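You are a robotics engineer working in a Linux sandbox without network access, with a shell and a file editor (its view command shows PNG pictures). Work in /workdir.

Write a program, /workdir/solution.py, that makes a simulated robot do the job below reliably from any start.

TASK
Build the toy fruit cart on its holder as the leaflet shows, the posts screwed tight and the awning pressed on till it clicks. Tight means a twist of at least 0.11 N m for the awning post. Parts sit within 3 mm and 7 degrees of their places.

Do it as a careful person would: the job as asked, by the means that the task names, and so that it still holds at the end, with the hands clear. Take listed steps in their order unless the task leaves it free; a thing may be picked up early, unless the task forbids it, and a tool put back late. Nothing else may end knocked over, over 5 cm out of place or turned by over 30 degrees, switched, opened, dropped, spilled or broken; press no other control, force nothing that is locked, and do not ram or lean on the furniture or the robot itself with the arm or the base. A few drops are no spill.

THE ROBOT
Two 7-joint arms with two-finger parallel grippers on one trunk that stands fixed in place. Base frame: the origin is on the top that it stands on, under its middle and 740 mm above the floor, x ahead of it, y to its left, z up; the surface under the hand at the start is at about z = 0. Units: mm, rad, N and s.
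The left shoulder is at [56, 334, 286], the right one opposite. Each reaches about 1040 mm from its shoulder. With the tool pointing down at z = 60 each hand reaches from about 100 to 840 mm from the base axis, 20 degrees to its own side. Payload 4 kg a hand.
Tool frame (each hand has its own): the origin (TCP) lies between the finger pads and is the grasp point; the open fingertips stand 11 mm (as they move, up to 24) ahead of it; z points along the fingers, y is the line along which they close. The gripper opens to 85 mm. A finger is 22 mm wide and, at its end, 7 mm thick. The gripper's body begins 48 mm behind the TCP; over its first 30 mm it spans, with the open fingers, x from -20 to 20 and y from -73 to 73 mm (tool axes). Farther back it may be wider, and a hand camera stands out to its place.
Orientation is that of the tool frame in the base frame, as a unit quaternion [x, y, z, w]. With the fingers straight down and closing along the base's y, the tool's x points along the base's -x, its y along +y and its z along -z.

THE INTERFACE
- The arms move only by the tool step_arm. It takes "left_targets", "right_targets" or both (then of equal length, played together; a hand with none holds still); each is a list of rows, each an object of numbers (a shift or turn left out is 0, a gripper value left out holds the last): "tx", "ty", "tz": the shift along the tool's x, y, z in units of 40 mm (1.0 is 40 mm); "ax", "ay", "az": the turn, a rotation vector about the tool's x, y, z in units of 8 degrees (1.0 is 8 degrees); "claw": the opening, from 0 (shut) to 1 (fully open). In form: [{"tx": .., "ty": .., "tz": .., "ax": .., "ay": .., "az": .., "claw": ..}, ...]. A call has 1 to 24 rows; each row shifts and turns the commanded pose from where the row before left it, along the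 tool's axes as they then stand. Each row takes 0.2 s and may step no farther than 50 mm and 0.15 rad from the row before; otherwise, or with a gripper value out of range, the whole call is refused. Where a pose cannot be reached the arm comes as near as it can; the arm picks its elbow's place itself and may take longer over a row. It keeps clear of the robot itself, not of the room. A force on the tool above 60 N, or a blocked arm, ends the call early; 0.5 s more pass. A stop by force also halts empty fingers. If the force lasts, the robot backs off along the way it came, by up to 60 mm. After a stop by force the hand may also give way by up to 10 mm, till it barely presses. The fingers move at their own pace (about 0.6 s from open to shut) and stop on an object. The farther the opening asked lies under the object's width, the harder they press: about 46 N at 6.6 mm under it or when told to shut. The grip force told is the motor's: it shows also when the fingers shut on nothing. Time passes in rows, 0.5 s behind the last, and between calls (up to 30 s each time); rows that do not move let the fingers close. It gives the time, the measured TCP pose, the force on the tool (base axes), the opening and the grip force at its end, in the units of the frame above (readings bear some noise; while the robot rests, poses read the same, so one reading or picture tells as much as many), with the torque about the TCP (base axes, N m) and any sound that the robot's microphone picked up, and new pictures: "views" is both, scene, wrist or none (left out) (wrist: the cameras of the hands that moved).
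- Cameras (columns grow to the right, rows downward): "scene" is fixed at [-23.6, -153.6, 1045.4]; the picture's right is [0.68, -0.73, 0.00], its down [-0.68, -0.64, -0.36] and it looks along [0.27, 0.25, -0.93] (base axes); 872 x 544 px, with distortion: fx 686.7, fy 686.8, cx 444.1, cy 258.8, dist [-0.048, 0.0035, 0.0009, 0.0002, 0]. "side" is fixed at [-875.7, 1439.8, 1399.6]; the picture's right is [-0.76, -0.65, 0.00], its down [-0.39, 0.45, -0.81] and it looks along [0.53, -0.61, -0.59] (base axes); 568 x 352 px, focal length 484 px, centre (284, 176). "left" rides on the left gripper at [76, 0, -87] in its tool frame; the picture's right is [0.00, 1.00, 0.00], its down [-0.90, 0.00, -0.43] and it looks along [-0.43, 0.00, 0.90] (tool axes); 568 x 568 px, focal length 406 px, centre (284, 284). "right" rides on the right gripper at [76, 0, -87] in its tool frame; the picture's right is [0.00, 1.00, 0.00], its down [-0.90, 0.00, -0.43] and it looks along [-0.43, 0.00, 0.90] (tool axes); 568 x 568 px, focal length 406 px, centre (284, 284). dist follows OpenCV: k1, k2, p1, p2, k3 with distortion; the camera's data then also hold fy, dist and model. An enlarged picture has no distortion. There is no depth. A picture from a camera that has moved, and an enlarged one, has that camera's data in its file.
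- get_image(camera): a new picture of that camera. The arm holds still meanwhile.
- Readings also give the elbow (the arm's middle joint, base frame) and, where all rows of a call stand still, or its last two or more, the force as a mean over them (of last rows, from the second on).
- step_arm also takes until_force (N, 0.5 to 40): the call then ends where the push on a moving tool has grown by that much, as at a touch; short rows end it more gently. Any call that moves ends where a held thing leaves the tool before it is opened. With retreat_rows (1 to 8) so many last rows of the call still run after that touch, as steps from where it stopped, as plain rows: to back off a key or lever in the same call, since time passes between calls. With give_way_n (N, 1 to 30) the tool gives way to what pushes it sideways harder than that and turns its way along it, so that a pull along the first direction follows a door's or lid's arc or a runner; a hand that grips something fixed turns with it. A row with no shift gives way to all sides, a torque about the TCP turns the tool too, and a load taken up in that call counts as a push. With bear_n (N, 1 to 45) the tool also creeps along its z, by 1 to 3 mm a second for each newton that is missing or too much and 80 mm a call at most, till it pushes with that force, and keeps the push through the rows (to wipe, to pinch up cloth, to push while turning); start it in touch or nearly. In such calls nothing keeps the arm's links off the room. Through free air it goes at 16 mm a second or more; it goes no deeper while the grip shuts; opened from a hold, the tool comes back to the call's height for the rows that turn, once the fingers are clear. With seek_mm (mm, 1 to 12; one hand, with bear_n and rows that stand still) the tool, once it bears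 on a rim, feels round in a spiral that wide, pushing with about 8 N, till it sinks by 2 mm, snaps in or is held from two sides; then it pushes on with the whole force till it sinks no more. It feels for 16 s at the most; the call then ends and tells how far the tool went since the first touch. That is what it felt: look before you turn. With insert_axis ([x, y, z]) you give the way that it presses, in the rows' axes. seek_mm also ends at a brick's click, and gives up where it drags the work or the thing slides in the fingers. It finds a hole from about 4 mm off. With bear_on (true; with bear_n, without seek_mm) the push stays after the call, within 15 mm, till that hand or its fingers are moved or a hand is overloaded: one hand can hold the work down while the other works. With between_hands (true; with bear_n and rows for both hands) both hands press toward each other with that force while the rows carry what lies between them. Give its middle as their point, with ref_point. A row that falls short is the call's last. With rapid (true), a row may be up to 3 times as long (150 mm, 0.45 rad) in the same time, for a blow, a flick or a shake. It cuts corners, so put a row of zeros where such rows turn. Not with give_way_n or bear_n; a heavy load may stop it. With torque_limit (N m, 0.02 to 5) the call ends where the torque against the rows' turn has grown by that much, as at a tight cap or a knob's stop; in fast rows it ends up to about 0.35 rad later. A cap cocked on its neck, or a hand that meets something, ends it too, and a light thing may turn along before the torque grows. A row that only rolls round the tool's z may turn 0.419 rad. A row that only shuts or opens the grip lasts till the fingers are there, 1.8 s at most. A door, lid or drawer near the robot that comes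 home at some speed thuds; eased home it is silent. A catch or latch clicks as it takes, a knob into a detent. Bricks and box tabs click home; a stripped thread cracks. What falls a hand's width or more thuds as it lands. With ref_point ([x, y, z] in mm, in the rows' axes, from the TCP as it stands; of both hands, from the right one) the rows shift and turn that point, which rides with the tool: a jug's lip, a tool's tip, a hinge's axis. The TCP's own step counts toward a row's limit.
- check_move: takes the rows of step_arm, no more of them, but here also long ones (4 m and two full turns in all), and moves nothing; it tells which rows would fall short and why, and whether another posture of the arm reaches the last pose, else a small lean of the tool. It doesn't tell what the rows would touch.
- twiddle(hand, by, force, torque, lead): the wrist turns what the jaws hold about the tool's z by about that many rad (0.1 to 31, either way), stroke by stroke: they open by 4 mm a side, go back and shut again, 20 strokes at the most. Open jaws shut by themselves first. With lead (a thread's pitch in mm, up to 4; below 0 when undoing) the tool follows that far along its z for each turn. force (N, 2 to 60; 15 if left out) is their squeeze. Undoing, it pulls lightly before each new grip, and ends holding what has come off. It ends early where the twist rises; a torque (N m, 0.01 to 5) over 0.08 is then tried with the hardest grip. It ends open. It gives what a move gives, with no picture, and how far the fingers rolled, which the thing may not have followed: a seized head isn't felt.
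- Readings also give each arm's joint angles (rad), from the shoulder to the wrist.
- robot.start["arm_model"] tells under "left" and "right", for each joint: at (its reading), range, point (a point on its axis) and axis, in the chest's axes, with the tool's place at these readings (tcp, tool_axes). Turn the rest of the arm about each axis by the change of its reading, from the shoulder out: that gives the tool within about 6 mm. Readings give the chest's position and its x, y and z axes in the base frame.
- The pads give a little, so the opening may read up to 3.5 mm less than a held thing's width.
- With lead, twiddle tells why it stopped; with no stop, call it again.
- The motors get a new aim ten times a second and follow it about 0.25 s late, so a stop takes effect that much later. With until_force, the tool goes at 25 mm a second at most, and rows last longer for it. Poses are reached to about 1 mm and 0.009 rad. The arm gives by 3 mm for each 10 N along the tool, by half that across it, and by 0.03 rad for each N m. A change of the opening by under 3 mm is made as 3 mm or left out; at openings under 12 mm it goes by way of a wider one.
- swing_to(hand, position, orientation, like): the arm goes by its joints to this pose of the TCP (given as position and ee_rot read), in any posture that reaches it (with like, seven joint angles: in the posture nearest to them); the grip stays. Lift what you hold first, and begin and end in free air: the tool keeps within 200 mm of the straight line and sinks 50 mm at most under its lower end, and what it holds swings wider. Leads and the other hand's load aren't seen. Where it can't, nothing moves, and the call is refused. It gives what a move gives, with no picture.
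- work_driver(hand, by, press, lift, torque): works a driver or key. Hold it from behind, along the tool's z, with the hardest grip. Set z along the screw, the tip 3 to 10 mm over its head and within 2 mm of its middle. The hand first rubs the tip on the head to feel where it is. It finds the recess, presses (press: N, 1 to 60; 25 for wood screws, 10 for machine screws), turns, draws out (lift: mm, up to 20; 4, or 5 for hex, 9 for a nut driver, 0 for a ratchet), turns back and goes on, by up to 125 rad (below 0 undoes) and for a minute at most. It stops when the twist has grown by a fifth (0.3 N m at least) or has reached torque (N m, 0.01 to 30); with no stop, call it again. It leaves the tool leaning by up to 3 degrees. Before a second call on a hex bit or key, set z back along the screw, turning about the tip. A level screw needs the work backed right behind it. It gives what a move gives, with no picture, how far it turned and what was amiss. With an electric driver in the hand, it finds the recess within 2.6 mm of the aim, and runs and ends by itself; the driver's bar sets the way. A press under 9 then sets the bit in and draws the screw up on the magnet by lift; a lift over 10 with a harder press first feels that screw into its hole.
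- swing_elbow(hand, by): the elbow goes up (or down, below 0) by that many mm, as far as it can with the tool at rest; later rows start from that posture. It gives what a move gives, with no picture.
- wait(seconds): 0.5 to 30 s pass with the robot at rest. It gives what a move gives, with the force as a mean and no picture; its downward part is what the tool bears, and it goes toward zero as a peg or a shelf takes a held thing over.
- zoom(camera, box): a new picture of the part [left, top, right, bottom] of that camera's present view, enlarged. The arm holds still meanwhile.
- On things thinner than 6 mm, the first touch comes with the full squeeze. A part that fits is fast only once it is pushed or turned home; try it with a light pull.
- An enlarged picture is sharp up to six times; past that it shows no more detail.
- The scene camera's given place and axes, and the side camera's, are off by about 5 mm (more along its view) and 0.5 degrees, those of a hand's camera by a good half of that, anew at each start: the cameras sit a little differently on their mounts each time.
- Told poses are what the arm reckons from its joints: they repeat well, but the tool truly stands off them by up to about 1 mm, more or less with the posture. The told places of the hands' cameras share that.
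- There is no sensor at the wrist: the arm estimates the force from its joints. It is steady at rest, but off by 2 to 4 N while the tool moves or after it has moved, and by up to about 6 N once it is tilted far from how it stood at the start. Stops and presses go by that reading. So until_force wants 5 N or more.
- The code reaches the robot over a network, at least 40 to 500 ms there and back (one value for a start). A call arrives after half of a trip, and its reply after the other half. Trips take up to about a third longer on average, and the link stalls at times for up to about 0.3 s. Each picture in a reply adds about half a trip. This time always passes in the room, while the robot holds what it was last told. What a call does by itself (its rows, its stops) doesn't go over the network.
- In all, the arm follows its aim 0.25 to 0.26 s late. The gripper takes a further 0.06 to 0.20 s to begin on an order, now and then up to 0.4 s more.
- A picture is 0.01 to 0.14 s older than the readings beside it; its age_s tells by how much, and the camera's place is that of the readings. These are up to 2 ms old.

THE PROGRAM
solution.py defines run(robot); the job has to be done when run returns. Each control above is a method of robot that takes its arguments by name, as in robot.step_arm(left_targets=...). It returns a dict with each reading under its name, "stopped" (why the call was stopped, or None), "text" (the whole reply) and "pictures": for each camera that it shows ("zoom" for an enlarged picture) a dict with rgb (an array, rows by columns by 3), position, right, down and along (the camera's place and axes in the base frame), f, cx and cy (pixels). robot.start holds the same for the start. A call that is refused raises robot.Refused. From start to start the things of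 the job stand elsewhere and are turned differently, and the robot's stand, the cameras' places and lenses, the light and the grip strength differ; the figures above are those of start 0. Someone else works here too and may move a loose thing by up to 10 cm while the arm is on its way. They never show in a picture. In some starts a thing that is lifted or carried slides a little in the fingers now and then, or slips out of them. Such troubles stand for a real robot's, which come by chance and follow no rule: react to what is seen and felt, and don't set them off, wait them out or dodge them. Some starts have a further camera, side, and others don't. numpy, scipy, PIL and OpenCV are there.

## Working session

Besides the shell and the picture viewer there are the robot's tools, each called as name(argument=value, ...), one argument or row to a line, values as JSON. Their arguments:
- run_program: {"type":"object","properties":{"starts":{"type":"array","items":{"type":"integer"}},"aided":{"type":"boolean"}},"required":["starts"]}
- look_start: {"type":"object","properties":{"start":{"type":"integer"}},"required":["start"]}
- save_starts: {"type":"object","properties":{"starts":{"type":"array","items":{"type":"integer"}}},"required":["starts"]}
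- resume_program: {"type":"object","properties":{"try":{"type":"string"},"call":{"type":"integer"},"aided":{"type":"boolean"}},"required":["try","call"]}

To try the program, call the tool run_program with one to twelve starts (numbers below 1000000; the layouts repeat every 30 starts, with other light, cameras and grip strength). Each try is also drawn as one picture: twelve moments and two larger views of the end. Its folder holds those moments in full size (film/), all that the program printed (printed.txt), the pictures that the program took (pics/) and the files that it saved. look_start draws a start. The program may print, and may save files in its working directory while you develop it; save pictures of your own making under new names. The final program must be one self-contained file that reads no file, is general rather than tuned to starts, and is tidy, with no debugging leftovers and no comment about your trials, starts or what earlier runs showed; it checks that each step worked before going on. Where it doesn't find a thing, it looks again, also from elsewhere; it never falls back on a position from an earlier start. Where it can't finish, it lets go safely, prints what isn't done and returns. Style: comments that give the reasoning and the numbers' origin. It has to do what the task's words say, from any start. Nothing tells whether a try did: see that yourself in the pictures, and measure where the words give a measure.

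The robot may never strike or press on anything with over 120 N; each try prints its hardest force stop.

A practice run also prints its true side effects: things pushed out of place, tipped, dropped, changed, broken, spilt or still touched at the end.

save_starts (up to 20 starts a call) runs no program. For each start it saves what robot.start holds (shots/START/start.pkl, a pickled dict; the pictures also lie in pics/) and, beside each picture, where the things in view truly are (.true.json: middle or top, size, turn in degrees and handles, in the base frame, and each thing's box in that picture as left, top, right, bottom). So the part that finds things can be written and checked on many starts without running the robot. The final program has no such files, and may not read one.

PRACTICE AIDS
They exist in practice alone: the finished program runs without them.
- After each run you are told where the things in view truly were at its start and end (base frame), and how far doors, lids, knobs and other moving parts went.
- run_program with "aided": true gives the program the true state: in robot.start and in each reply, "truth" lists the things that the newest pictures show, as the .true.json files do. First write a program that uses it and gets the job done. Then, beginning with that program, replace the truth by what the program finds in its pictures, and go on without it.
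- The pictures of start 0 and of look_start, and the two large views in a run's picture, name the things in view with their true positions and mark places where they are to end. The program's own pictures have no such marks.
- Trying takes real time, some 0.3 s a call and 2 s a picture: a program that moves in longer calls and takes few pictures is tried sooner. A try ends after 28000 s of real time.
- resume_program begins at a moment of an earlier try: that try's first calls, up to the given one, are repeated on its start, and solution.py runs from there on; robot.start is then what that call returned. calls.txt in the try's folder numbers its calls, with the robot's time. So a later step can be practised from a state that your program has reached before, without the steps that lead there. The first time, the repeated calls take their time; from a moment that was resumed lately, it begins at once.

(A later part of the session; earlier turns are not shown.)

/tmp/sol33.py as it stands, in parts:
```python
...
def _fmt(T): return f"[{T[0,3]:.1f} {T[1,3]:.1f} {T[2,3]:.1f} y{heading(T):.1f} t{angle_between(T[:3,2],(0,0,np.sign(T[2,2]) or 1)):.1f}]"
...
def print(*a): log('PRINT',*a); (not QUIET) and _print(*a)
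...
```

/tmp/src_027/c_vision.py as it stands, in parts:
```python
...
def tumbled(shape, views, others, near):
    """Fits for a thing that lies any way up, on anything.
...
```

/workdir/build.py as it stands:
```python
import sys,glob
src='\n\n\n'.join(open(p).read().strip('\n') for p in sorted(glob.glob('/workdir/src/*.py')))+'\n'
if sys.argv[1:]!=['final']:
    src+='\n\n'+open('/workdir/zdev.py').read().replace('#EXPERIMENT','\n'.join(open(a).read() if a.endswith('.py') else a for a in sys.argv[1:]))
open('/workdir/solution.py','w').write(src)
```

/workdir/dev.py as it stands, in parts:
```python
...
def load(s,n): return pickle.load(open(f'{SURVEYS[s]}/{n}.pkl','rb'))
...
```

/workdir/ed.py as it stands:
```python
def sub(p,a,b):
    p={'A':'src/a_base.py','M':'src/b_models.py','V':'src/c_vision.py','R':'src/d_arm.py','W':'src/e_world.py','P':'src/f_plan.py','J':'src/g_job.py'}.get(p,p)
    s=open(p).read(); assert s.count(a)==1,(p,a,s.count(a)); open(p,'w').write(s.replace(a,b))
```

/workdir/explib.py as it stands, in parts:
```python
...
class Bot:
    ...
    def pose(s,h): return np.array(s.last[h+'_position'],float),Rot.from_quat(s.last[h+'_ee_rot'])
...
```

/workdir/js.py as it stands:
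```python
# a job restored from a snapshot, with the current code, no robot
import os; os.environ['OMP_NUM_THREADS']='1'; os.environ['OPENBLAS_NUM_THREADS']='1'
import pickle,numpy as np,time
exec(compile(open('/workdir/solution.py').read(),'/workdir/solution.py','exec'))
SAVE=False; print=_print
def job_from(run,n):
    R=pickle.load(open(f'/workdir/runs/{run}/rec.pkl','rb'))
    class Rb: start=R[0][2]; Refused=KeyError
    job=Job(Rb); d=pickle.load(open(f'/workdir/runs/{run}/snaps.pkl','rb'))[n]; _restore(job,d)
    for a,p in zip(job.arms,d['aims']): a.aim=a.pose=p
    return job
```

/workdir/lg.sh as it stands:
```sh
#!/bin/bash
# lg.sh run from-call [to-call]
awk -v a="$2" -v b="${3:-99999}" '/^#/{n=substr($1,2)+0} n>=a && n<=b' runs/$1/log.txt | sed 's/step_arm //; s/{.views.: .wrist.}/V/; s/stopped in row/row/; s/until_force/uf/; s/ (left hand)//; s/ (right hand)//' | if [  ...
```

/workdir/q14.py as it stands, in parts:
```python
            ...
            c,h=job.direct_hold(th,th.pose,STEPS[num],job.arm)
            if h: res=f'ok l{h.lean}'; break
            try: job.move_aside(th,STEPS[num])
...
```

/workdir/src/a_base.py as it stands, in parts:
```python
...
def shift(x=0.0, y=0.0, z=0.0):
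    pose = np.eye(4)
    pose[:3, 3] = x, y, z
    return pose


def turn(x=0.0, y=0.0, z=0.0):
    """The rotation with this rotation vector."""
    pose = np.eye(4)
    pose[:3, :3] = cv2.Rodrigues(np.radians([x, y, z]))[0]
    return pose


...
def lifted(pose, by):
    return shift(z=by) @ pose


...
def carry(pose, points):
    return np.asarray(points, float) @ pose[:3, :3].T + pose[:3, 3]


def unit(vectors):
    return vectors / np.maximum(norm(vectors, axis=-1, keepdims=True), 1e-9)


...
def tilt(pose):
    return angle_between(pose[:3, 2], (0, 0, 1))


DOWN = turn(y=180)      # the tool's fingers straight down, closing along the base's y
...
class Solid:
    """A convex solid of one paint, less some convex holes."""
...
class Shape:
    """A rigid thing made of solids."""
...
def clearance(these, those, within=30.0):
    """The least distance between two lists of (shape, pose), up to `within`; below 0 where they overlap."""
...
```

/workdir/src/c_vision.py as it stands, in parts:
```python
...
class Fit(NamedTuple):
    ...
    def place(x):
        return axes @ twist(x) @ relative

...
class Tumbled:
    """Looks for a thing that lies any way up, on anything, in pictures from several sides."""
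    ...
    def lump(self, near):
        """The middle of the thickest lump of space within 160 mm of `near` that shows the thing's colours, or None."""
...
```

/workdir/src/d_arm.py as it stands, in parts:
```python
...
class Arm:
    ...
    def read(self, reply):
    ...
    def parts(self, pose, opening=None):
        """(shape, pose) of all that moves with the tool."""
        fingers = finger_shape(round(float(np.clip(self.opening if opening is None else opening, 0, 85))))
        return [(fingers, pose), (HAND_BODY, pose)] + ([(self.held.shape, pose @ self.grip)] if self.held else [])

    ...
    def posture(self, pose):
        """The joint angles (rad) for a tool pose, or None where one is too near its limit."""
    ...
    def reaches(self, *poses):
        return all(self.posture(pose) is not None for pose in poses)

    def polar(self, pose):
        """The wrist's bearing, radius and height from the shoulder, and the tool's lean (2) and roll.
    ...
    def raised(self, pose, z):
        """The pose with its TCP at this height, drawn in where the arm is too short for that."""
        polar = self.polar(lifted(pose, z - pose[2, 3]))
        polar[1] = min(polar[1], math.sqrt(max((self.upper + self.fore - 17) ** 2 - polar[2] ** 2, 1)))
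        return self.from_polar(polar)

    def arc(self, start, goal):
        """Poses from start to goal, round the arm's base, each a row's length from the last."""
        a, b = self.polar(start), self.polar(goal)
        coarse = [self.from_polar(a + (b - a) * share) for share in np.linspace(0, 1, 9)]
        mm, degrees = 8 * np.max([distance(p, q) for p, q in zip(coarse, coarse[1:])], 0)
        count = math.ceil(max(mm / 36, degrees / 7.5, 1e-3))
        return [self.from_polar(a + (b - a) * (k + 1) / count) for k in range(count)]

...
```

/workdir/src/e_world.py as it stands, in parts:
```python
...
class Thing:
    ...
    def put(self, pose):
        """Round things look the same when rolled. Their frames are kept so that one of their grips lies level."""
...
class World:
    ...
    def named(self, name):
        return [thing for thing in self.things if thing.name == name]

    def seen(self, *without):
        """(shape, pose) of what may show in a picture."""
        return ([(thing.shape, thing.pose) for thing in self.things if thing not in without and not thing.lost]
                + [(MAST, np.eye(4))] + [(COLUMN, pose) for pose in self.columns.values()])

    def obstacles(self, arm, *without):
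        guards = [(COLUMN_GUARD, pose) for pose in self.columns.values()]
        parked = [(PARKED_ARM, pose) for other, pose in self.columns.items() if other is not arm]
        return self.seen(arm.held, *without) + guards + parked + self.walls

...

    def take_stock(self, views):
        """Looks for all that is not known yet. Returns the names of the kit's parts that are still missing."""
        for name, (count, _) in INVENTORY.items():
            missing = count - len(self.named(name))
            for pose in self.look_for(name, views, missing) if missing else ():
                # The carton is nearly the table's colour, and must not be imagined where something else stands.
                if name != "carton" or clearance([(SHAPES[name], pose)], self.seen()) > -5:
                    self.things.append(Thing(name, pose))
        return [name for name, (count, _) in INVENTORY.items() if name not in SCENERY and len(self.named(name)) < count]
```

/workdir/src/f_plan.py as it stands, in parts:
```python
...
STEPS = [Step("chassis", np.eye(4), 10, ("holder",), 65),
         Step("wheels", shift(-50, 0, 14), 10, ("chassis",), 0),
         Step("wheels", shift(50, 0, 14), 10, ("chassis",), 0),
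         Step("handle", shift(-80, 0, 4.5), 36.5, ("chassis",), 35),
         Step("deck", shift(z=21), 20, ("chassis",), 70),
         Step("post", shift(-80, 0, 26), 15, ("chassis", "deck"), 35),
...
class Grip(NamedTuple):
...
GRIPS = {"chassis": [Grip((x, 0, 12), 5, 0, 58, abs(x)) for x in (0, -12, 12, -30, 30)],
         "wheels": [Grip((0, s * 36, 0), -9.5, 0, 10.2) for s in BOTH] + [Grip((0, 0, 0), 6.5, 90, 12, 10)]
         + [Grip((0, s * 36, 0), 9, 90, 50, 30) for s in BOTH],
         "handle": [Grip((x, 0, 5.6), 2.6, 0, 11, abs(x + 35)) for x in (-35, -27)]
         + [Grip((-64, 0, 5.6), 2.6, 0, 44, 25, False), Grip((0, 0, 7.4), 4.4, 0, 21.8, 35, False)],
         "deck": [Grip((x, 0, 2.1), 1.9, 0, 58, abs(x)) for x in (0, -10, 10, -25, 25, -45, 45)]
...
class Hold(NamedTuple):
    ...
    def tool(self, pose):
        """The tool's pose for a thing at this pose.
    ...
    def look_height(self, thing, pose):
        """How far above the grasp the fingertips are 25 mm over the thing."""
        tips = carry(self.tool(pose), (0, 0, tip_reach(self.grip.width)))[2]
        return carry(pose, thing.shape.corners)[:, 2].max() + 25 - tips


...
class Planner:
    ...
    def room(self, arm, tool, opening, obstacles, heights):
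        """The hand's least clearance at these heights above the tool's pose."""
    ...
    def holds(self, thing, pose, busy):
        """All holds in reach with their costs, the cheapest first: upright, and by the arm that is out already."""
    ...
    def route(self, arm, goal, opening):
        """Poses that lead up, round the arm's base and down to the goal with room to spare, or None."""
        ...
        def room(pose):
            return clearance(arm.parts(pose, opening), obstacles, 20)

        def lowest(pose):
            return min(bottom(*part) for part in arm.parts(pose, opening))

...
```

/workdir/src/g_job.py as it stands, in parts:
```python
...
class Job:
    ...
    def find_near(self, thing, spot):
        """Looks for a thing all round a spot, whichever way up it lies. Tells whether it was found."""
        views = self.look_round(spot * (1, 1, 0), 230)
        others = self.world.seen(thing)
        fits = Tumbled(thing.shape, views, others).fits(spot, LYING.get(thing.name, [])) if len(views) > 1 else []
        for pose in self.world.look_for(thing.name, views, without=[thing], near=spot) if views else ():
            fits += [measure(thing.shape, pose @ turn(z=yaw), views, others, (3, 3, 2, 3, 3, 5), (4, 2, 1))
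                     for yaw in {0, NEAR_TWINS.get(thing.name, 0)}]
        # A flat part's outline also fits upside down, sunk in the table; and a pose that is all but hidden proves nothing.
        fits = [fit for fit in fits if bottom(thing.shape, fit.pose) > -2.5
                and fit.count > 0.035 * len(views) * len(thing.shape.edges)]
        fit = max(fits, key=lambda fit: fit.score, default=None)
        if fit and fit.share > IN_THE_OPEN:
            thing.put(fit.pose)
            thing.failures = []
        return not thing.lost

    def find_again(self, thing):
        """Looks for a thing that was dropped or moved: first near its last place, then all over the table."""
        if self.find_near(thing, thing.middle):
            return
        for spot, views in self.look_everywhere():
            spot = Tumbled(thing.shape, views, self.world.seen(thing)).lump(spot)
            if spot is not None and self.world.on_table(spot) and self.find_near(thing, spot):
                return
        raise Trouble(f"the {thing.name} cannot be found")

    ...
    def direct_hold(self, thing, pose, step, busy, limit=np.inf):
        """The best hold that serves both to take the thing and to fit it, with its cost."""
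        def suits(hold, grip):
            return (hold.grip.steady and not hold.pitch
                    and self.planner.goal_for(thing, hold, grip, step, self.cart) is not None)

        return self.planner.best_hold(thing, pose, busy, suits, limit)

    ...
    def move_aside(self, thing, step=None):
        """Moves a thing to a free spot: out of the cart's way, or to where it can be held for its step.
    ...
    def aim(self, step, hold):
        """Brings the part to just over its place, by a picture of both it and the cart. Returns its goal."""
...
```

```bash
cd /workdir && for s in 240 241 243 247 250; do echo "--- $s"; awk '/^#/{n=$1} /INJECTED/{f=1} f && /^== (fit|take|move_aside|find_again)|TROUBLE/{print n,$0}' runs/041_start$s/log.txt | cut -c1-135 | tail -17; done
```

```text
--- 240
#303 == fit 10
#303 == take awning[502.4 -144.3 0.0 y169.9 t0.0] left lean0 pitch0 flip180 ((0, 0, 27.6), 4.6, 0, 19.8) o33.8
#321 == fit 11
#321 == take sign[420.4 268.1 4.0 y79.2 t0.0] left lean0 pitch0 flip0 ((0, 0, 25), 7, 90, 57.6) o65.6
#327 !! TROUBLE the sign slipped out of the fingers
#327 == find_again sign[422.3 265.2 114.2 y79.5 t0.3]
#330 == fit 11
#330 == move_aside sign[491.5 323.1 4.8 y-150.6 t85.8] sign
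#330 !! TROUBLE there is no way to take the sign
#330 == find_again sign[491.5 323.1 4.8 y-150.6 t85.8]
#335 == fit 11
#335 == move_aside sign[491.2 323.3 5.2 y29.1 t86.7] sign
#335 !! TROUBLE there is no way to take the sign
#335 == find_again sign[491.2 323.3 5.2 y29.1 t86.7]
#339 == fit 11
#339 == move_aside sign[491.1 323.1 5.0 y29.0 t86.7] sign
#339 !! TROUBLE there is no way to take the sign
--- 241
#164 == fit 5
#164 == take post[284.8 -386.2 0.0 y11.6 t0.0] right lean-8 pitch0 flip0 ((0, 0, 84), 12, 150, 16) o30
#196 == fit 6
#196 == move_aside post[-1.7 163.0 12.6 y-95.4 t87.6] post
#196 == take post[-1.7 163.0 12.6 y-95.4 t87.6] right lean0 pitch92 flip180 ((0, 0, 60), 12, 0, 16) o30
#207 == fit 6
#207 == move_aside post[157.9 51.8 13.5 y134.0 t87.4] post
#207 == take post[157.9 51.8 13.5 y134.0 t87.4] right lean49 pitch93 flip180 ((0, 0, 84), 12, 0, 16) o30
#207 !! TROUBLE there is no clear way for the hand
#207 == fit 6
#207 == move_aside post[157.9 51.8 13.5 y134.0 t87.4] post
#207 == take post[157.9 51.8 13.5 y134.0 t87.4] right lean49 pitch93 flip180 ((0, 0, 84), 12, 0, 16) o30
#207 !! TROUBLE there is no clear way for the hand
#207 == fit 6
#207 == move_aside post[157.9 51.8 13.5 y134.0 t87.4] post
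#207 == take post[157.9 51.8 13.5 y134.0 t87.4] right lean49 pitch93 flip180 ((0, 0, 84), 12, 0, 16) o30
#207 !! TROUBLE there is no clear way for the hand
--- 243
#218 == take orange[180.9 -233.2 0.0 y32.5 t0.0] left lean0 pitch0 flip180 ((0, 0, 12.5), 0, 0, 44) o58
#236 == fit 9
#236 == move_aside green[261.2 -373.4 -0.0 y11.8 t0.0] green
#236 == take green[261.2 -373.4 -0.0 y11.8 t0.0] right lean-16 pitch0 flip180 ((0, 0, 12.5), 0, 0, 44) o58
#249 == fit 9
#249 == take green[268.9 -359.5 0.4 y-45.0 t0.0] left lean-8 pitch0 flip0 ((0, 0, 12.5), 0, 0, 44) o58
#259 !! TROUBLE the green slipped out of the fingers
#259 == find_again green[278.7 -319.3 114.4 y5.9 t7.5]
#265 == fit 9
#265 == take green[280.2 -338.6 0.6 y145.3 t0.3] left lean8 pitch0 flip0 ((0, 0, 12.5), 0, 0, 44) o58
#283 == fit 10
#283 == take awning[595.0 -377.8 0.0 y167.0 t0.0] right lean0 pitch0 flip0 ((0, 0, 27.6), 4.6, 0, 19.8) o33.8
#307 == fit 11
#307 == take sign[382.3 156.5 4.0 y96.9 t0.0] right lean0 pitch0 flip0 ((0, 0, 25), 7, 90, 57.6) o71.6
#313 !! TROUBLE the sign slipped out of the fingers
#313 == find_again sign[374.7 -69.6 174.8 y89.8 t0.1]
#369 !! TROUBLE the sign cannot be found
--- 247
#329 == fit 10
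#329 == take awning[587.1 -273.0 -0.0 y47.1 t0.0] right lean0 pitch0 flip0 ((0, 0, 27.6), 4.6, 0, 19.8) o33.8
#353 == fit 11
#353 == take sign[443.3 168.6 4.0 y102.9 t0.0] right lean0 pitch0 flip0 ((0, 0, 25), 7, 90, 57.6) o71.6
#359 !! TROUBLE the sign slipped out of the fingers
#359 == find_again sign[431.7 143.5 174.6 y100.0 t0.5]
#362 == fit 11
#362 == move_aside sign[383.1 201.5 3.6 y147.8 t87.5] sign
#362 !! TROUBLE there is no way to take the sign
#362 == find_again sign[383.1 201.5 3.6 y147.8 t87.5]
#366 == fit 11
#366 == move_aside sign[383.6 201.1 2.7 y147.9 t89.9] sign
#366 !! TROUBLE there is no way to take the sign
#366 == find_again sign[383.6 201.1 2.7 y147.9 t89.9]
#370 == fit 11
#370 == move_aside sign[383.6 201.1 2.5 y148.2 t89.7] sign
#370 !! TROUBLE there is no way to take the sign
--- 250
#406 == move_aside sign[445.8 8.4 1.0 y-87.1 t82.7] sign
#406 == take sign[445.8 8.4 1.0 y-87.1 t82.7] right lean8 pitch83 flip180 ((0, 0, 25), 7, 90, 57.6) o71.6
#408 == fit 11
#408 == move_aside sign[446.0 8.8 2.9 y-87.0 t89.6] sign
#408 == take sign[446.0 8.8 2.9 y-87.0 t89.6] right lean8 pitch90 flip180 ((0, 0, 25), 7, 90, 57.6) o71.6
#418 == fit 11
#418 == move_aside sign[391.3 -10.2 4.2 y-0.3 t87.9] sign
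#418 == take sign[391.3 -10.2 4.2 y-0.3 t87.9] left lean45 pitch92 flip180 ((0, 0, 25), 7, 90, 57.6) o71.6
#421 !! TROUBLE there is no clear way for the hand
#421 == fit 11
#421 == move_aside sign[391.3 -10.2 4.2 y-0.3 t87.9] sign
#421 == take sign[391.3 -10.2 4.2 y-0.3 t87.9] left lean45 pitch92 flip180 ((0, 0, 25), 7, 90, 57.6) o71.6
#421 !! TROUBLE there is no clear way for the hand
#421 == fit 11
#421 == move_aside sign[391.3 -10.2 4.2 y-0.3 t87.9] sign
#421 == take sign[391.3 -10.2 4.2 y-0.3 t87.9] left lean45 pitch92 flip180 ((0, 0, 25), 7, 90, 57.6) o71.6
#421 !! TROUBLE there is no clear way for the hand
```

```bash
cd /workdir && ls runs/041_start243/film | tail -3; ls runs/041_start243/pics | tail -32 | grep png | tr '\n' ' '; W=150 ./lg.sh 041_start243 313 | grep -v "^#" | head -50; sed -n '/^class Tumbled/,$p' src/c_vision.py
```

```text
09_997s.png
10_1172s.png
11_1311s.png
392_right.png 393_right.png 395_right.png 399_left.png 401_left.png 402_left.png 404_left.png 405_left.png 408_left.png 410_left.png 411_left.png 414_left.png 416_left.png 418_left.png 420_left.png 423_left.png !! TROUBLE the sign slipped out of the fingers
PRINT Trouble: the sign slipped out of the fingers
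== find_again sign[374.7 -69.6 174.8 y89.8 t0.1]
== find_near sign[374.7 -69.6 174.8 y89.8 t0.1] 
== find_near sign[374.7 -69.6 174.8 y89.8 t0.1] 
   anyhow sign [732.6 -299.1 128.0 y30.9 t80.1] d[ 1.3   0.05 -0.88  0.33 -0.33  1.02] share 0.01 score 3.52 fit187
   anyhow sign [757.5 -322.6 133.9 y80.3 t34.7] d[-0.17  1.6   1.04  2.29 -2.09 -2.16] share 0.00 score 2.64 fit188
   anyhow sign [721.5 -311.9 121.2 y106.8 t75.7] d[ 0.83  0.06  0.28 -0.35 -0.19 -1.55] share 0.00 score 3.24 fit189
   anyhow sign [755.2 -333.5 136.5 y28.9 t77.2] d[ 1.71 -0.83 -0.5  -3.49  0.06  0.06] share 0.01 score 3.76 fit190
   anyhow sign [755.2 -333.5 136.5 y-151.1 t77.2] d[ 1.71 -0.83 -0.5  -3.49  0.06  0.06] share 0.01 score 3.76 fit191
   anyhow sign [732.6 -299.1 128.0 y-149.1 t80.1] d[ 1.3   0.05 -0.88  0.33 -0.33  1.02] share 0.01 score 3.52 fit192
   anyhow sign [731.7 -298.8 127.1 y62.9 t77.9] d[ 0.19  0.3  -1.06 -3.39  1.34 -0.23] share 0.00 score 2.56 fit193
   flat sign [748.0 -339.9 2.7 y98.0 t89.7] d[ 8.65 -1.09  0.09 -0.32  0.24  2.03] share 0.11 score 10.09 fit194
   flat sign [734.1 -337.8 2.6 y88.7 t89.8] d[-5.07  1.62  0.01  0.17  0.21  4.68] share 0.05 score 12.83 fit195
   flat sign [754.8 -368.8 2.7 y132.2 t89.8] d[10.36 -3.09  0.15 -0.13  0.11  0.22] share 0.07 score 10.76 fit196
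   flat sign [748.1 -297.4 2.1 y-122.6 t89.6] d[ 5.68 -4.54 -0.26 -0.26 -0.27  9.37] share 0.07 score 9.38 fit197
   flat sign [749.9 -312.2 2.7 y-72.2 t89.7] d[ 9.79  2.02  0.07 -0.55  0.14 -0.16] share 0.02 score 9.09 fit198
   flat sign [747.5 -350.1 2.8 y-86.6 t89.3] d[ 8.3   2.98  0.05  0.23  0.75 -2.63] share 0.09 score 8.98 fit199
== find_near sign[374.7 -69.6 174.8 y89.8 t0.1] 
   anyhow sign [743.1 -337.9 132.7 y-158.7 t55.0] d[ 0.93 -0.07 -1.21  0.16  0.25  1.51] share 0.00 score 2.95 fit200
   anyhow sign [731.6 -313.9 108.1 y-120.4 t34.5] d[ 1.07  0.93  0.02 -2.17 -1.56 -0.02] share 0.02 score 3.36 fit201
   anyhow sign [738.5 -333.4 114.0 y-113.6 t46.4] d[-0.64  0.58  1.01 -0.99  1.79  1.9 ] share 0.01 score 3.19 fit202
   anyhow sign [750.7 -304.7 108.7 y-156.8 t54.2] d[ 1.87  0.29 -1.39 -0.79 -0.31  2.52] share 0.03 score 3.64 fit203
   anyhow sign [750.7 -304.7 108.7 y23.2 t54.2] d[ 1.87  0.29 -1.39 -0.79 -0.31  2.52] share 0.03 score 3.64 fit204
   anyhow sign [743.1 -337.9 132.7 y21.3 t55.0] d[ 0.93 -0.07 -1.21  0.16  0.25  1.51] share 0.00 score 2.95 fit205
   anyhow sign [741.8 -337.6 134.4 y139.3 t52.3] d[-0.54 -0.29 -0.25 -2.33  1.6   1.09] share 0.00 score 2.85 fit206
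   flat sign [748.2 -312.8 2.8 y94.7 t89.7] d[ 8.05 -0.76  0.15 -0.03  0.28 -1.3 ] share 0.09 score 8.97 fit207
   flat sign [747.3 -348.3 2.6 y125.1 t89.6] d[ 3.44  1.86 -0.06 -0.25  0.34 -6.91] share 0.07 score 12.16 fit208
   flat sign [734.0 -343.7 2.9 y90.1 t89.6] d[-6.11 -1.33  0.26  0.08  0.43  6.12] share 0.05 score 11.79 fit209
   flat sign [749.3 -322.1 2.6 y-71.9 t89.8] d[ 8.15 -1.32  0.06 -0.04  0.15  0.13] share 0.08 score 9.83 fit210
   flat sign [748.7 -316.4 2.7 y-67.0 t89.9] d[ 6.97  1.96  0.22  0.23  0.2  -6.99] share 0.06 score 9.72 fit211
   flat sign [749.1 -325.1 2.7 y-114.8 t89.9] d[ 7.06 -3.32  0.22  0.1   0.04 -6.83] share 0.06 score 9.22 fit212
== find_near sign[374.7 -69.6 174.8 y89.8 t0.1] 
   anyhow sign [508.3 598.3 90.3 y-58.1 t77.5] d[ 0.48 -0.39 -0.33  0.04  0.43 -0.45] share 0.00 score 1.94 fit213
   anyhow sign [495.6 608.9 78.4 y-171.5 t85.0] d[ 0.24 -0.16 -0.26 -2.11 -0.81  1.86] share 0.00 score 2.48 fit214
   anyhow sign [468.4 599.6 81.6 y-135.6 t74.3] d[ 0.43 -0.06  0.17 -0.83 -0.98  2.25] share 0.00 score 3.03 fit215
   anyhow sign [471.9 579.8 82.5 y-58.8 t77.8] d[-0.22 -0.52  0.6  -0.44  0.51 -1.06] share 0.00 score 2.19 fit216
   anyhow sign [471.9 579.8 82.5 y121.2 t77.8] d[-0.22 -0.52  0.6  -0.44  0.51 -1.06] share 0.00 score 2.19 fit217
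   anyhow sign [508.3 598.3 90.3 y121.9 t77.5] d[ 0.48 -0.39 -0.33  0.04  0.43 -0.45] share 0.00 score 1.94 fit218
   anyhow sign [507.7 599.1 91.7 y-96.1 t76.6] d[ 0.16  0.07  0.76 -0.57 -0.94  0.47] share 0.00 score 2.59 fit219
   flat sign [479.7 567.3 2.3 y120.6 t89.7] d[-1.39 -0.61 -0.14 -0.14 -0.42  0.65] share 0.08 score 8.60 fit220
   flat sign [479.7 575.2 1.8 y91.5 t89.9] d[  1.49  -6.59  -0.65   1.26   0.1  -16.47] share 0.20 score 21.65 fit221
   flat sign [481.6 572.3 2.3 y125.9 t89.8] d[ 3.51  2.   -0.14  0.4   0.12 -6.05] share 0.10 score 11.29 fit222
   flat sign [480.2 567.2 2.5 y-58.9 t89.7] d[-4.98  3.43 -0.11 -0.41  0.05  1.07] share 0.08 score 9.52 fit223
   flat sign [508.9 601.6 2.4 y179.6 t88.7] d[ 2.01  6.66 -0.62  1.33 -0.87 -0.39] share 0.28 score 34.83 fit224
   flat sign [489.6 564.4 2.4 y-39.1 t89.7] d[-0.25  1.94  0.01  0.03 -0.46  8.86] share 0.10 score 8.53 fit225
!! TROUBLE the sign cannot be found
Traceback (most recent call last):
  File "solution.py", line 2069, in g
    try: return f(self,*a,**k)
class Tumbled:
    """Looks for a thing that lies any way up, on anything, in pictures from several sides."""

    def __init__(self, shape, views, others):
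        self.shape, self.views, self.others = shape, views, others
        self.points, paints = silhouettes(shape)
        names, index = np.unique(paints, return_inverse=True)
        self.layers = np.c_[index.reshape(paints.shape), np.full(paints.shape, len(names))]
        colours = np.max([colours_of(name, True) for name in names], 0)
        self.maps, self.depths, self.evidence = [], [], []
        for view in views:
            # A known thing may hide this one, or may be what shows its colours: such pixels have no say.
            eye, rays, size = view.camera[:3, 3], view.rays(view.grid.reshape(-1, 2)), view.grid.shape[:2]
            far, paint = cast_all(others + view.masks, eye, rays, 1.0)
            kinds, index = np.unique(paint, return_inverse=True)
            alike = np.array([colours @ colours_of(kind, True) > 0 for kind in kinds])[index].reshape(size)
            own = cv2.dilate(alike.astype(np.uint8), np.ones((3, 3))) == 0
            shares = cv2.morphologyEx(view.grid_shares, cv2.MORPH_CLOSE, np.ones((3, 3)))     # paints over lettering
            shown = np.minimum(shares @ colours, 1) * own
            on = [(np.minimum(shares @ colours_of(name, True), 1) + np.minimum(shares @ colours, 1))
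                  * np.where(own, 1, 0.6) - 1 for name in names]
            self.maps.append(np.stack([cv2.GaussianBlur(np.float32(image), (0, 0), 0.7) for image in on + [-shown]], -1))
            self.depths.append(far.reshape(size))
            self.evidence.append(shown)

    def lookup(self, number, points):
        """The grid's row and column at which a view shows the points, and whether it can."""
        view = self.views[number]
        pixels = view.project(points)
        column, row = np.moveaxis(np.clip(pixels / 3, 0, np.array(view.grid.shape[1::-1]) - 1).astype(int), -1, 0)
        bare = norm(points - view.camera[:3, 3], axis=-1) < self.depths[number][row, column] + 4
        return row, column, view.inside(pixels) & bare

    def lump(self, near):
        """The middle of the thickest lump of space within 160 mm of `near` that shows the thing's colours, or None."""
        line = np.arange(-160, 161, 4)
        cells = np.stack(np.meshgrid(near[0] + line, near[1] + line, np.arange(2, 190, 4)), -1).reshape(-1, 3)
        votes = 0
        for number, shown in enumerate(self.evidence):
            row, column, open_view = self.lookup(number, cells)
            votes += (2 * shown[row, column] - 1) * open_view
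        lump = cells[votes > 1.3]
        if len(lump) < 10:
            return None
        tree, some = cKDTree(lump), lump[::1 + len(lump) // 500]
        middle = some[tree.query_ball_point(some, 20, return_length=True).argmax()]
        for _ in range(3):
            middle = lump[tree.query_ball_point(middle, 1.2 * self.shape.radius)].mean(0)
        return middle

    def rate(self, turns, places):
        """For each turn and place of the middle: its paints should show on it, and not beside it."""
        total = 0
        for number, view in enumerate(self.views):
            way = (np.einsum("nij,ni->nj", turns, view.camera[:3, 3] - places) @ WAYS.T).argmax(1)
            row, column, open_view = self.lookup(number, self.points[way] @ turns.swapaxes(1, 2) + places[:, None])
            total += 2 * (self.maps[number][row, column, self.layers[way]] * open_view).mean(1)
        return total / len(self.views)

    def anyhow(self, middle):
        """Fits in any attitude. Many guesses climb side by side, by ever smaller random steps, and the worse ones
        drop out. The edges then decide between the last few and their mirror images."""
        shape, random = self.shape, np.random.default_rng(0)
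        hull = shape.corners[ConvexHull(shape.corners).vertices] - shape.middle
        turns = Rotation.random(6000, random_state=0).as_matrix()
        places = np.tile(middle, (6000, 1))
        worth = self.rate(turns, places)
        for count, size in ((200, 1), (150, 0.8), (100, 0.65), (70, 0.5), (50, 0.4), (35, 0.3), (25, 0.2), (15, 0.15), (10, 0.1)):
            best = np.repeat(np.argsort(-worth)[:count], 50)
            steps = size * random.normal(size=(len(best), 6)) * (np.arange(len(best)) % 50 > 0)[:, None]
            turns = Rotation.from_rotvec(0.25 * steps[:, :3]).as_matrix() @ turns[best]
            places = places[best] + (2 + shape.radius / 10) * steps[:, 3:]
            places[:, 2] = np.maximum(places[:, 2], -(turns[:, 2] @ hull.T).min(1))
            worth = self.rate(turns, places)
            best = 50 * np.arange(count) + worth.reshape(count, 50).argmax(1)
            turns, places, worth = turns[best], places[best], worth[best]
        poses = []
        for k in np.argsort(-worth):
            pose = shift(*places[k])
            pose[:3, :3] = turns[k]
            if len(poses) < 3 and all(distance(pose, other)[1] > 15 for other in poses):
                poses.append(pose)
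        poses += [poses[0] @ flip for flip in (turn(x=180), turn(y=180), turn(z=180), turn(z=90))]
        return [measure(shape, pose @ shift(*-shape.middle), self.views, self.others, (4, 4, 4, 6, 6, 6), (4, 3, 2, 1))
                for pose in poses]

    def flat(self, middle, attitude):
        """Fits that rest on the table in this attitude: these are found even if half of the thing lies in the shade."""
        rest, spots = resting(self.shape, attitude), middle[:2] + list(product(range(-24, 25, 4), repeat=2))
        places = np.c_[spots, np.full(len(spots), carry(rest, self.shape.middle)[2])]
        options = []
        for yaw in range(0, 360, 12):
            worth = self.rate(np.tile((turn(z=yaw) @ rest)[:3, :3], (len(places), 1, 1)), places)
            options.append((worth.max(), shift(*spots[worth.argmax()]) @ turn(z=yaw) @ rest))
        return [measure(self.shape, pose, self.views, self.others, (8, 8, 1, 2, 2, 10), (12, 3, 2, 1))
                for _, pose in sorted(options, key=lambda option: -option[0])[:3]]

    def fits(self, near, attitudes):
        middle = self.lump(near)
        if middle is None:
            return []
        return self.anyhow(middle) + [fit for attitude in attitudes for fit in self.flat(middle, attitude)]
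```

View /workdir/runs/041_start243/film.png

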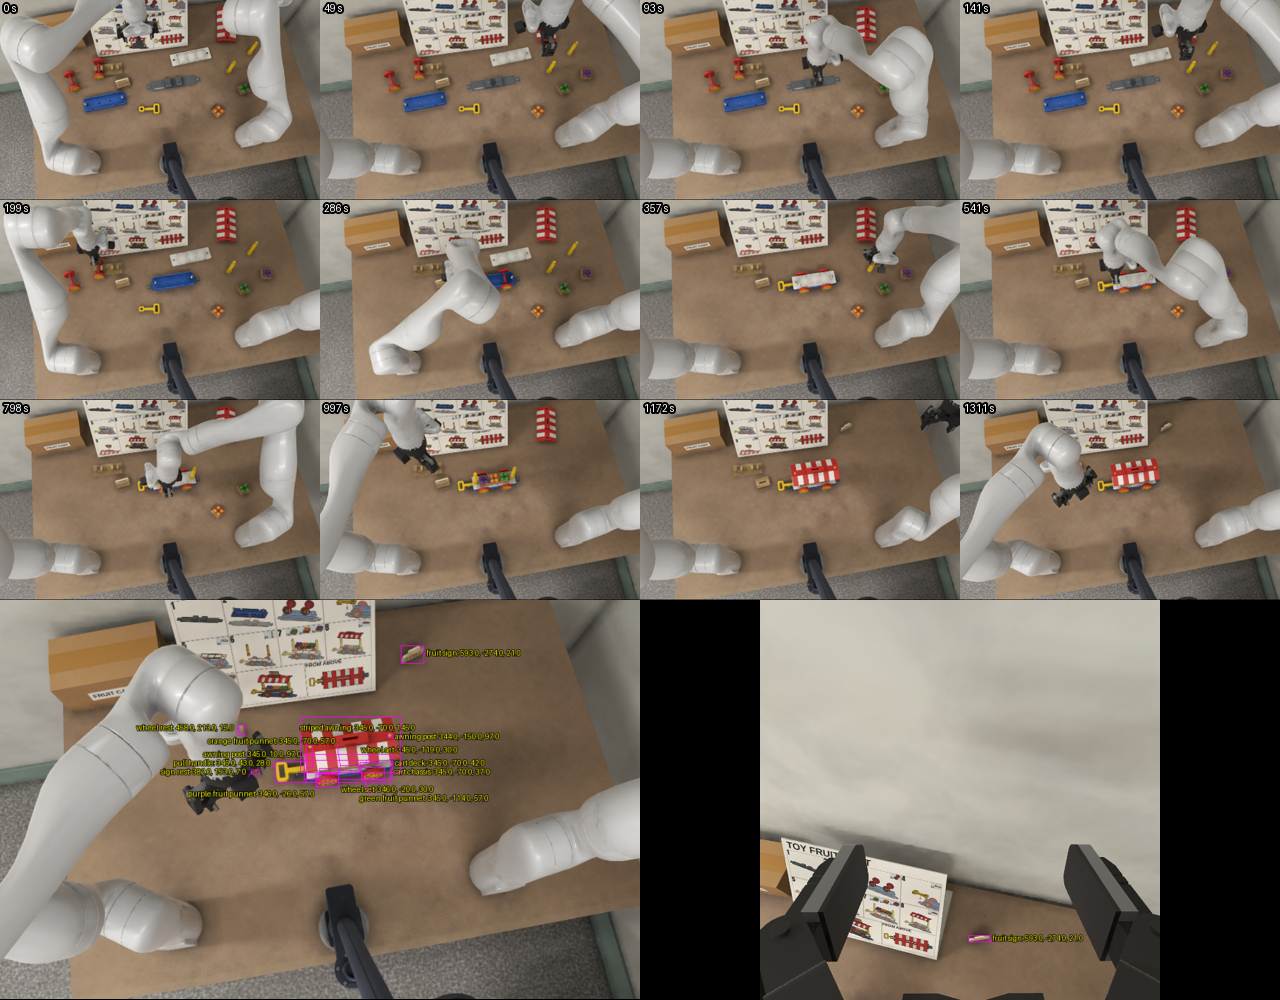

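```bash
cd /workdir && cat > q15.py <<'E'
exec(open('js.py').read())
for run,name,key in (('041_start241','post',('right',49,180,84)),('041_start250','sign',('left',45,180,25))):
    S=pickle.load(open(f'runs/{run}/snaps.pkl','rb'))
    job=job_from(run,max(S)); P=job.planner
    th=[t for t in job.world.named(name) if not t.on_cart and tilt(t.pose)>30][0]
    h=[h for c,h in P.holds(th,th.pose,job.arm) if (h.arm.name,h.lean,h.flip,h.grip.centre[2])==key][0]
    arm=h.arm; goal=lifted(h.tool(th.pose),h.look_height(th,th.pose)); obs=job.world.obstacles(arm)
    print(run,_fmt(th.pose),_fmt(job.cart),'from',_fmt(arm.aim@DOWN),arm.polar(arm.aim).round(),'to',arm.polar(goal).round(),goal[:3,3].round())
    for z in range(int(goal[2,3]),440,30):
        p=arm.raised(goal,z); q=arm.posture(p)
        print('  ',z,round(clearance(arm.parts(p,h.opening),obs,20)),None if q is None else q.round(2))
    print(P.route(arm,goal,h.opening) is not None)
E
python3 q15.py; sed -n '/^def colours_of/,/^def \|^class /p' src/c_vision.py | head -30; grep -n "^PAINTS\|^LOOKS\|print" src/c_vision.py | head
```

```text
041_start241 [157.9 51.8 13.5 y134.0 t87.4] [296.8 -19.9 16.2 y-90.4 t0.3] from [114.6 95.2 72.4 y133.9 t2.6] [ 81. 421.  96.   2.  -1.  53.] to [102. 631. -18. -26.  41.  32.] [ 92. 119.  65.]
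   64 3 [ 1.78  1.14  0.    1.09  0.42  1.67 -2.71]
   94 0 [ 1.78  1.09  0.    1.09  0.42  1.71 -2.69]
   124 0 [ 1.78  1.05  0.    1.08  0.42  1.76 -2.67]
   154 0 [ 1.78  1.01  0.    1.07  0.43  1.81 -2.64]
   184 0 [ 1.78  0.97  0.    1.05  0.43  1.87 -2.62]
   214 4 [ 1.78  0.94  0.    1.02  0.44  1.93 -2.59]
   244 9 None
   274 14 None
   304 14 None
   334 14 None
   364 14 None
   394 14 None
   424 14 None
False
041_start250 [391.3 -10.2 4.2 y-0.3 t87.9] [295.8 80.8 16.2 y-90.4 t0.2] from [319.7 189.5 379.9 y90.0 t0.3] [-28. 294. 404.   0.  -0. 118.] to [-61. 676. -21.  22.  39. 330.] [391. -41.  45.]
   45 20 [ 1.06  1.26  0.    0.81  0.36  1.77 -2.68]
   75 20 [ 1.06  1.21  0.    0.82  0.36  1.81 -2.66]
   105 20 [ 1.06  1.17  0.    0.81  0.37  1.86 -2.65]
   135 8 [ 1.06  1.14  0.    0.79  0.38  1.91 -2.63]
   165 20 None
   195 20 None
   225 20 None
   255 20 None
   285 20 None
   315 20 None
   345 20 None
   375 20 None
   405 20 None
   435 20 None
False
def colours_of(paint, glare=False, shade=False):
    """1 for each of COLOURS that the paint may show."""
    shown = MIXED_PAINTS.get(paint, (paint,)) + GLARE.get(paint, ()) * glare + SHADE.get(paint, ()) * shade
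    return np.array([colour in shown for colour in COLOURS], np.float32)


class View:
14:                "print": ("white", "grey")}
302:    """How much fine white print shows on the holder's plate at -x, where it should say "< HANDLE"."""
```

```bash
cd /workdir && sed -n 1,22p src/c_vision.py && python3 - <<'E'
from ed import sub
sub('P','''            """A pose near this one with free air above it: the mast and the arms' bases overhang the table."""
            need = min(5, room(pose) - 2)
            for reach, bearing in [(0, 0)] + list(product((20, 45, 80), range(0, 360, 45))):
                out = shift(*carry(turn(z=bearing), (reach, 0, 0.4 * reach))) @ pose
                if (arm.reaches(out) and all(room(arm.raised(out, z)) > 12 for z in np.arange(out[2, 3] + 30, 400, 40))
                        and all(room(step) > need for step in arm.arc(pose, out))):
                    return out
            return pose
''','''            """A pose near this one from which the hand can rise freely.

            The mast and the arms' bases overhang the table, and a wrist that leans far soon reaches its stop."""
            need, floor = min(5, room(pose) - 2), min(10, lowest(pose) - 1)
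            tcp, lean = pose[:3, 3], unit(np.cross(pose[:3, 2], (0, 0, -1))) * tilt(pose @ DOWN)
            sidesteps = [(0, 0)] + list(product((20, 45, 80), range(0, 360, 45)))
            for ease, (reach, bearing) in product((0, 0.5, 1), sidesteps):
                out = (shift(*tcp + carry(turn(z=bearing), (reach, 0, 0.4 * reach + 80 * ease)))
                       @ turn(*ease * lean) @ shift(*-tcp) @ pose)
                steps, shaft = arm.arc(pose, out), [arm.raised(out, z) for z in np.arange(out[2, 3] + 30, 400, 40)]
                if (arm.reaches(*steps, *shaft) and all(room(step) > 12 for step in shaft)
                        and all(room(step) > need and lowest(step) > floor for step in steps)):
                    return out
            return pose
''')
sub('P','''    steady: bool = True     # enough to fit the part with; else it serves only to move it
''','''    steady: bool = True     # enough to fit the part with; else it serves only to move it
    roll: float = 0.0       # at 90 the fingers close along the part's z

    @property
    def frame(self):
        return shift(*self.centre) @ turn(z=self.yaw) @ turn(x=self.roll)
''')
sub('P','''        flat = self.pitch != 0 and carry(pose, grip.centre)[2] < 12
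        tips = (pose @ shift(*grip.centre) @ turn(z=grip.yaw) @ turn(y=self.pitch)
                @ shift(z=11 * abs(math.sin(lean)) - grip.depth) @ turn(z=self.flip) @ DOWN
                @ shift(8 * math.sin(2 * lean) * flat) @ turn(y=self.lean))''','''        flat = tilt(pose) > 30 and carry(pose, grip.centre)[2] < 12
        tips = (pose @ grip.frame @ turn(y=self.pitch) @ shift(z=11 * abs(math.sin(lean)) - grip.depth)
                @ turn(z=self.flip) @ DOWN @ shift(8 * math.sin(2 * lean) * flat) @ turn(y=self.lean))''')
sub('P','up = (pose @ turn(z=grip.yaw))[2]','up = (pose @ grip.frame)[2]')
sub('P','''         "sign": [Grip((0, 0, 25), 7, 90, 57.6)]}''','''         "sign": [Grip((0, 0, 25), 7, 90, 57.6), Grip((0, 0, 0), 7, 90, 30, 20, False)]
         + [Grip((x, 0, 20.5), 7, 0, 41.1, 10 + abs(x), False, 90) for x in (0, -10, 10)]}''')
sub('P','''            if angles is not None:
''','''            if angles is not None and all(old[:4] != hold[:4] for old in thing.failures):
''')
sub('W','''Shape(Solid(points), spacing=400)''','''Shape(Solid(points, "print"), spacing=400)''')
sub('J','''        others = self.world.seen(thing)
        fits = Tumbled(''','''        others = self.world.seen(thing)
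        fits = Tumbled(''')
E
grep -n "walls" src/*.py
```

```text
# ---------------------------------------------------------------- pictures

# How each colour looks beside the table's brown: ln(red / green), ln(blue / green) and
# ln(brightness), then the spread of the two ratios and that of the brightness.
COLOURS = {"table": (0.0, 0.0, -0.1, 0.045, 0.45), "tan": (0.01, -0.16, -0.07, 0.045, 0.4),
           "card": (0.11, -0.27, -0.1, 0.07, 0.45), "grey": (-0.2, 0.22, -0.15, 0.045, 0.3),
           "white": (-0.16, 0.14, 0.5, 0.045, 0.25), "cream": (-0.08, -0.03, 0.4, 0.045, 0.25),
           "black": (-0.08, 0.09, -1.3, 0.08, 0.35), "blue": (-0.5, 0.66, -0.1, 0.15, 0.55),
           "red": (0.9, 0.08, -0.35, 0.19, 0.55), "yellow": (0.03, -0.95, -0.05, 0.2, 0.55),
           "purple": (0.28, 0.8, -0.3, 0.14, 0.55), "green": (-0.8, -0.55, -0.4, 0.18, 0.55),
           "orange": (0.35, -0.5, 0.0, 0.09, 0.4)}
MIXED_PAINTS = {"steel": ("grey", "white", "cream"), "spokes": ("yellow", "red", "orange"),
                "crate": ("card", "tan"), "card": ("card", "tan"), "wood": ("table", "tan"),
                "print": ("white", "grey")}
# What else a paint may look like: with the light full on it, and in the shade.
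GLARE = {"cream": ("white",)}
SHADE = {"cream": ("tan",), "tan": ("table",), "crate": ("table",), "white": ("grey",)}


@lru_cache(maxsize=None)
def colours_of(paint, glare=False, shade=False):
    """1 for each of COLOURS that the paint may show."""
src/e_world.py:50:        self.things, self.walls = [], []
src/e_world.py:65:        return self.seen(arm.held, *without) + guards + parked + self.walls
src/e_world.py:86:        self.walls = [(Shape(Solid(points, "print"), spacing=400), np.eye(4))
src/e_world.py:91:        """The leaflet is as pale as the walls. But it is a notch in the table's brown, which fringes its foot."""
src/g_job.py:291:        obstacles = self.world.seen(thing) + self.world.walls + [(CART_ZONE, self.cart)]
```

```bash
cd /workdir && python3 - <<'E'
from ed import sub
sub('J','''        fits = Tumbled(thing.shape, views, others).fits(spot,''','''        fits = self.world.tumbled(thing, views).fits(spot,''')
sub('J','''Tumbled(thing.shape, views, self.world.seen(thing)).lump(spot)''','''self.world.tumbled(thing, views).lump(spot)''')
sub('W','''    def take_stock(self, views):''','''    def tumbled(self, thing, views):
        """A search for a thing that fell. The walls are known too, or they would pass for a pale part."""
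        return Tumbled(thing.shape, views, self.seen(thing) + self.walls)

    def take_stock(self, views):''')
E
python3 build.py; python3 q15.py | grep -v "^  "
cat > q16.py <<'E'
exec(open('js.py').read())
for run,name,num in (('041_start241','post',6),('041_start250','sign',11),('041_start240','sign',11),('041_start247','sign',11)):
    S=pickle.load(open(f'runs/{run}/snaps.pkl','rb'))
    job=job_from(run,max(S)); P=job.planner
    th=[t for t in job.world.named(name) if not t.on_cart and tilt(t.pose)>30][0]; trace=[]; t0=time.time()
    def take(thing,hold):
        hold.arm.aim=hold.arm.ready
        r=P.route(hold.arm,lifted(hold.tool(th.pose),hold.look_height(th,th.pose)),hold.opening)
        trace.append(f'{hold.arm.name[0]} g{GRIPS[name].index(hold.grip)} l{hold.lean} f{hold.flip} route {r and len(r)}'); job.arm=a=hold.arm
        a.held,a.grip,a.opening=th,inv(hold.tool(th.pose))@th.pose,hold.grip.width; a.aim=lifted(hold.tool(th.pose),18); return True
    def set_down(place):
        a=job.arm; r=P.route(a,lifted(place,20)@inv(a.grip),a.opening); a.held=None
        th.laid_at.append(place[:3,3]*(1,1,0)); th.put(place); trace.append(_fmt(place)+f' route {r and len(r)}')
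    job.take=take; job.lift=lambda:None; job.set_down=set_down
    res='LOOP'
    for i in range(5):
        c,h=job.direct_hold(th,th.pose,STEPS[num],job.arm)
        if h: res=f'ok l{h.lean}'; break
        try: job.move_aside(th,STEPS[num])
        except Trouble as e: res='NO WAY'; break
    print(run,res,i,trace,round(time.time()-t0),flush=True)
E
timeout 500 python3 q16.py
```

```text
041_start241 [157.9 51.8 13.5 y134.0 t87.4] [296.8 -19.9 16.2 y-90.4 t0.3] from [114.6 95.2 72.4 y133.9 t2.6] [ 81. 421.  96.   2.  -1.  53.] to [102. 631. -18. -26.  41.  32.] [ 92. 119.  65.]
True
041_start250 [391.3 -10.2 4.2 y-0.3 t87.9] [295.8 80.8 16.2 y-90.4 t0.2] from [319.7 189.5 379.9 y90.0 t0.3] [-28. 294. 404.   0.  -0. 118.] to [-61. 676. -21.  22.  39. 330.] [391. -41.  45.]
True
041_start241 ok l0 1 ['r g0 l49 f180 route 35', '[180.0 90.0 0.0 y44.6 t0.0] route 29'] 6
041_start250 ok l0 1 ['l g0 l45 f180 route 42', '[390.0 -90.0 0.0 y134.6 t0.0] route 32'] 6
041_start240 ok l16 2 ['l g4 l-8 f0 route 20', '[315.5 344.6 2.5 y-135.3 t90.0] route 34', 'l g0 l-40 f180 route 21', '[450.0 180.0 0.0 y179.7 t0.0] route 28'] 114
041_start247 ok l0 2 ['r g3 l0 f180 route 29', '[285.4 284.4 2.5 y45.4 t90.0] route 42', 'r g0 l45 f180 route 26', '[270.0 180.0 0.0 y90.4 t0.0] route 19'] 84
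```

```bash
cd /workdir && python3 build.py 'PATIENCE=30;ROUNDS=150' && for s in 240 241 247 250 243; do python3 -c "
import pickle;print($s,sorted(pickle.load(open('runs/041_start$s/snaps.pkl','rb')))[-4:])"; done; tail -3 runs/041_start241/calls.txt
```

```text
240 [321, 330, 335, 339]
241 [126, 164, 196, 207]
247 [353, 362, 366, 370]
250 [406, 408, 418, 421]
243 [249, 265, 283, 307]
205 755.9 s step_arm
206 757.2 s step_arm
207 758.9 s step_arm
```

resume_program(
  try="041_start240",
  call=330,
)

```text
start 240: the program ran to its end; ended at 1276 s after 53 calls; force stops 0; side effects: none; picture: runs/042_start240/film.png
truly, at the start (base frame, mm): cart chassis middle [228.0, 403.0, 21.0], turned -174.0 degrees; wheel set middle [283.0, 280.0, 25.0], turned 54.0 degrees; wheel set middle [43.0, 156.0, 25.0], turned 93.0 degrees; pull handle middle [187.0, 94.0, 8.0], turned 107.0 degrees; cart deck middle [432.0, 80.0, 5.0], turned -96.0 degrees; purple fruit punnet middle [331.0, -336.0, 15.0], turned -38.0 degrees; orange fruit punnet middle [181.0, -25.0, 15.0], turned -55.0 degrees; green fruit punnet middle [92.0, -95.0, 15.0], turned -32.0 degrees; fruit sign middle [422.0, 265.0, 25.0], turned -101.0 degrees; awning post middle [508.0, -259.0, 55.0], turned -105.0 degrees; awning post middle [438.0, -332.0, 55.0], turned -93.0 degrees; striped awning middle [506.0, -148.0, 18.0], turned -10.0 degrees; wheel rest middle [425.0, 380.0, 15.0], turned -90.0 degrees; leaflet middle [616.0, 213.0, 133.0], turned -91.0 degrees; sign rest middle [422.0, 265.0, 7.0], turned -101.0 degrees; taped carton middle [650.0, 570.0, 55.0], turned -88.0 degrees
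truly, at the end (base frame, mm): cart chassis middle [345.0, 80.0, 37.0], turned -91.0 degrees; wheel set middle [345.0, 130.0, 30.0], turned -91.0 degrees; wheel set middle [345.0, 31.0, 30.0], turned -91.0 degrees; pull handle middle [346.0, 193.0, 28.0], turned -90.0 degrees; cart deck middle [345.0, 81.0, 42.0], turned 89.0 degrees; purple fruit punnet middle [345.0, 125.0, 57.0], turned 89.0 degrees; orange fruit punnet middle [345.0, 81.0, 57.0], turned 89.0 degrees; green fruit punnet middle [344.0, 37.0, 57.0], turned -90.0 degrees; fruit sign middle [345.0, 80.0, 170.0], turned -91.0 degrees; awning post middle [344.0, 0.0, 97.0], turned -6.0 degrees; awning post middle [346.0, 160.0, 97.0], turned -20.0 degrees; striped awning middle [345.0, 80.0, 145.0], turned 89.0 degrees
```

resume_program(
  try="041_start241",
  call=207,
)

```text
start 241: the program ran to its end; ended at 1241 s after 135 calls; force stops 0; side effects: none; picture: runs/043_start241/film.png
truly, at the start (base frame, mm): cart chassis middle [265.0, 375.0, 21.0], turned 103.0 degrees; wheel set middle [441.0, 437.0, 25.0], turned -47.0 degrees; wheel set middle [266.0, 188.0, 25.0], turned -133.0 degrees; pull handle middle [128.0, 39.0, 8.0], turned 121.0 degrees; cart deck middle [393.0, -38.0, 5.0], turned -93.0 degrees; purple fruit punnet middle [375.0, -198.0, 15.0], turned -16.0 degrees; orange fruit punnet middle [96.0, -175.0, 15.0], turned 95.0 degrees; green fruit punnet middle [216.0, -250.0, 15.0], turned -158.0 degrees; fruit sign middle [408.0, 110.0, 25.0], turned -107.0 degrees; awning post middle [281.0, -389.0, 55.0], turned -97.0 degrees; awning post middle [241.0, -338.0, 55.0], turned -95.0 degrees; striped awning middle [507.0, -316.0, 18.0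], turned -14.0 degrees; leaflet middle [569.0, 120.0, 133.0], turned -90.0 degrees; sign rest middle [408.0, 110.0, 7.0], turned -107.0 degrees; wheel rest middle [375.0, 280.0, 15.0], turned -90.0 degrees
truly, at the end (base frame, mm): cart chassis middle [295.0, -20.0, 37.0], turned -89.0 degrees; wheel set middle [296.0, -70.0, 30.0], turned -89.0 degrees; wheel set middle [295.0, 30.0, 30.0], turned 91.0 degrees; pull handle middle [293.0, 93.0, 28.0], turned -89.0 degrees; cart deck middle [295.0, -19.0, 42.0], turned 91.0 degrees; purple fruit punnet middle [294.0, 24.0, 57.0], turned 91.0 degrees; orange fruit punnet middle [295.0, -19.0, 57.0], turned 91.0 degrees; green fruit punnet middle [296.0, -64.0, 57.0], turned -89.0 degrees; fruit sign middle [295.0, -20.0, 170.0], turned -89.0 degrees; awning post middle [294.0, 60.0, 97.0], turned 0.0 degrees; awning post middle [296.0, -100.0, 97.0], turned 41.0 degrees; striped awning middle [295.0, -20.0, 145.0], turned 91.0 degrees
```

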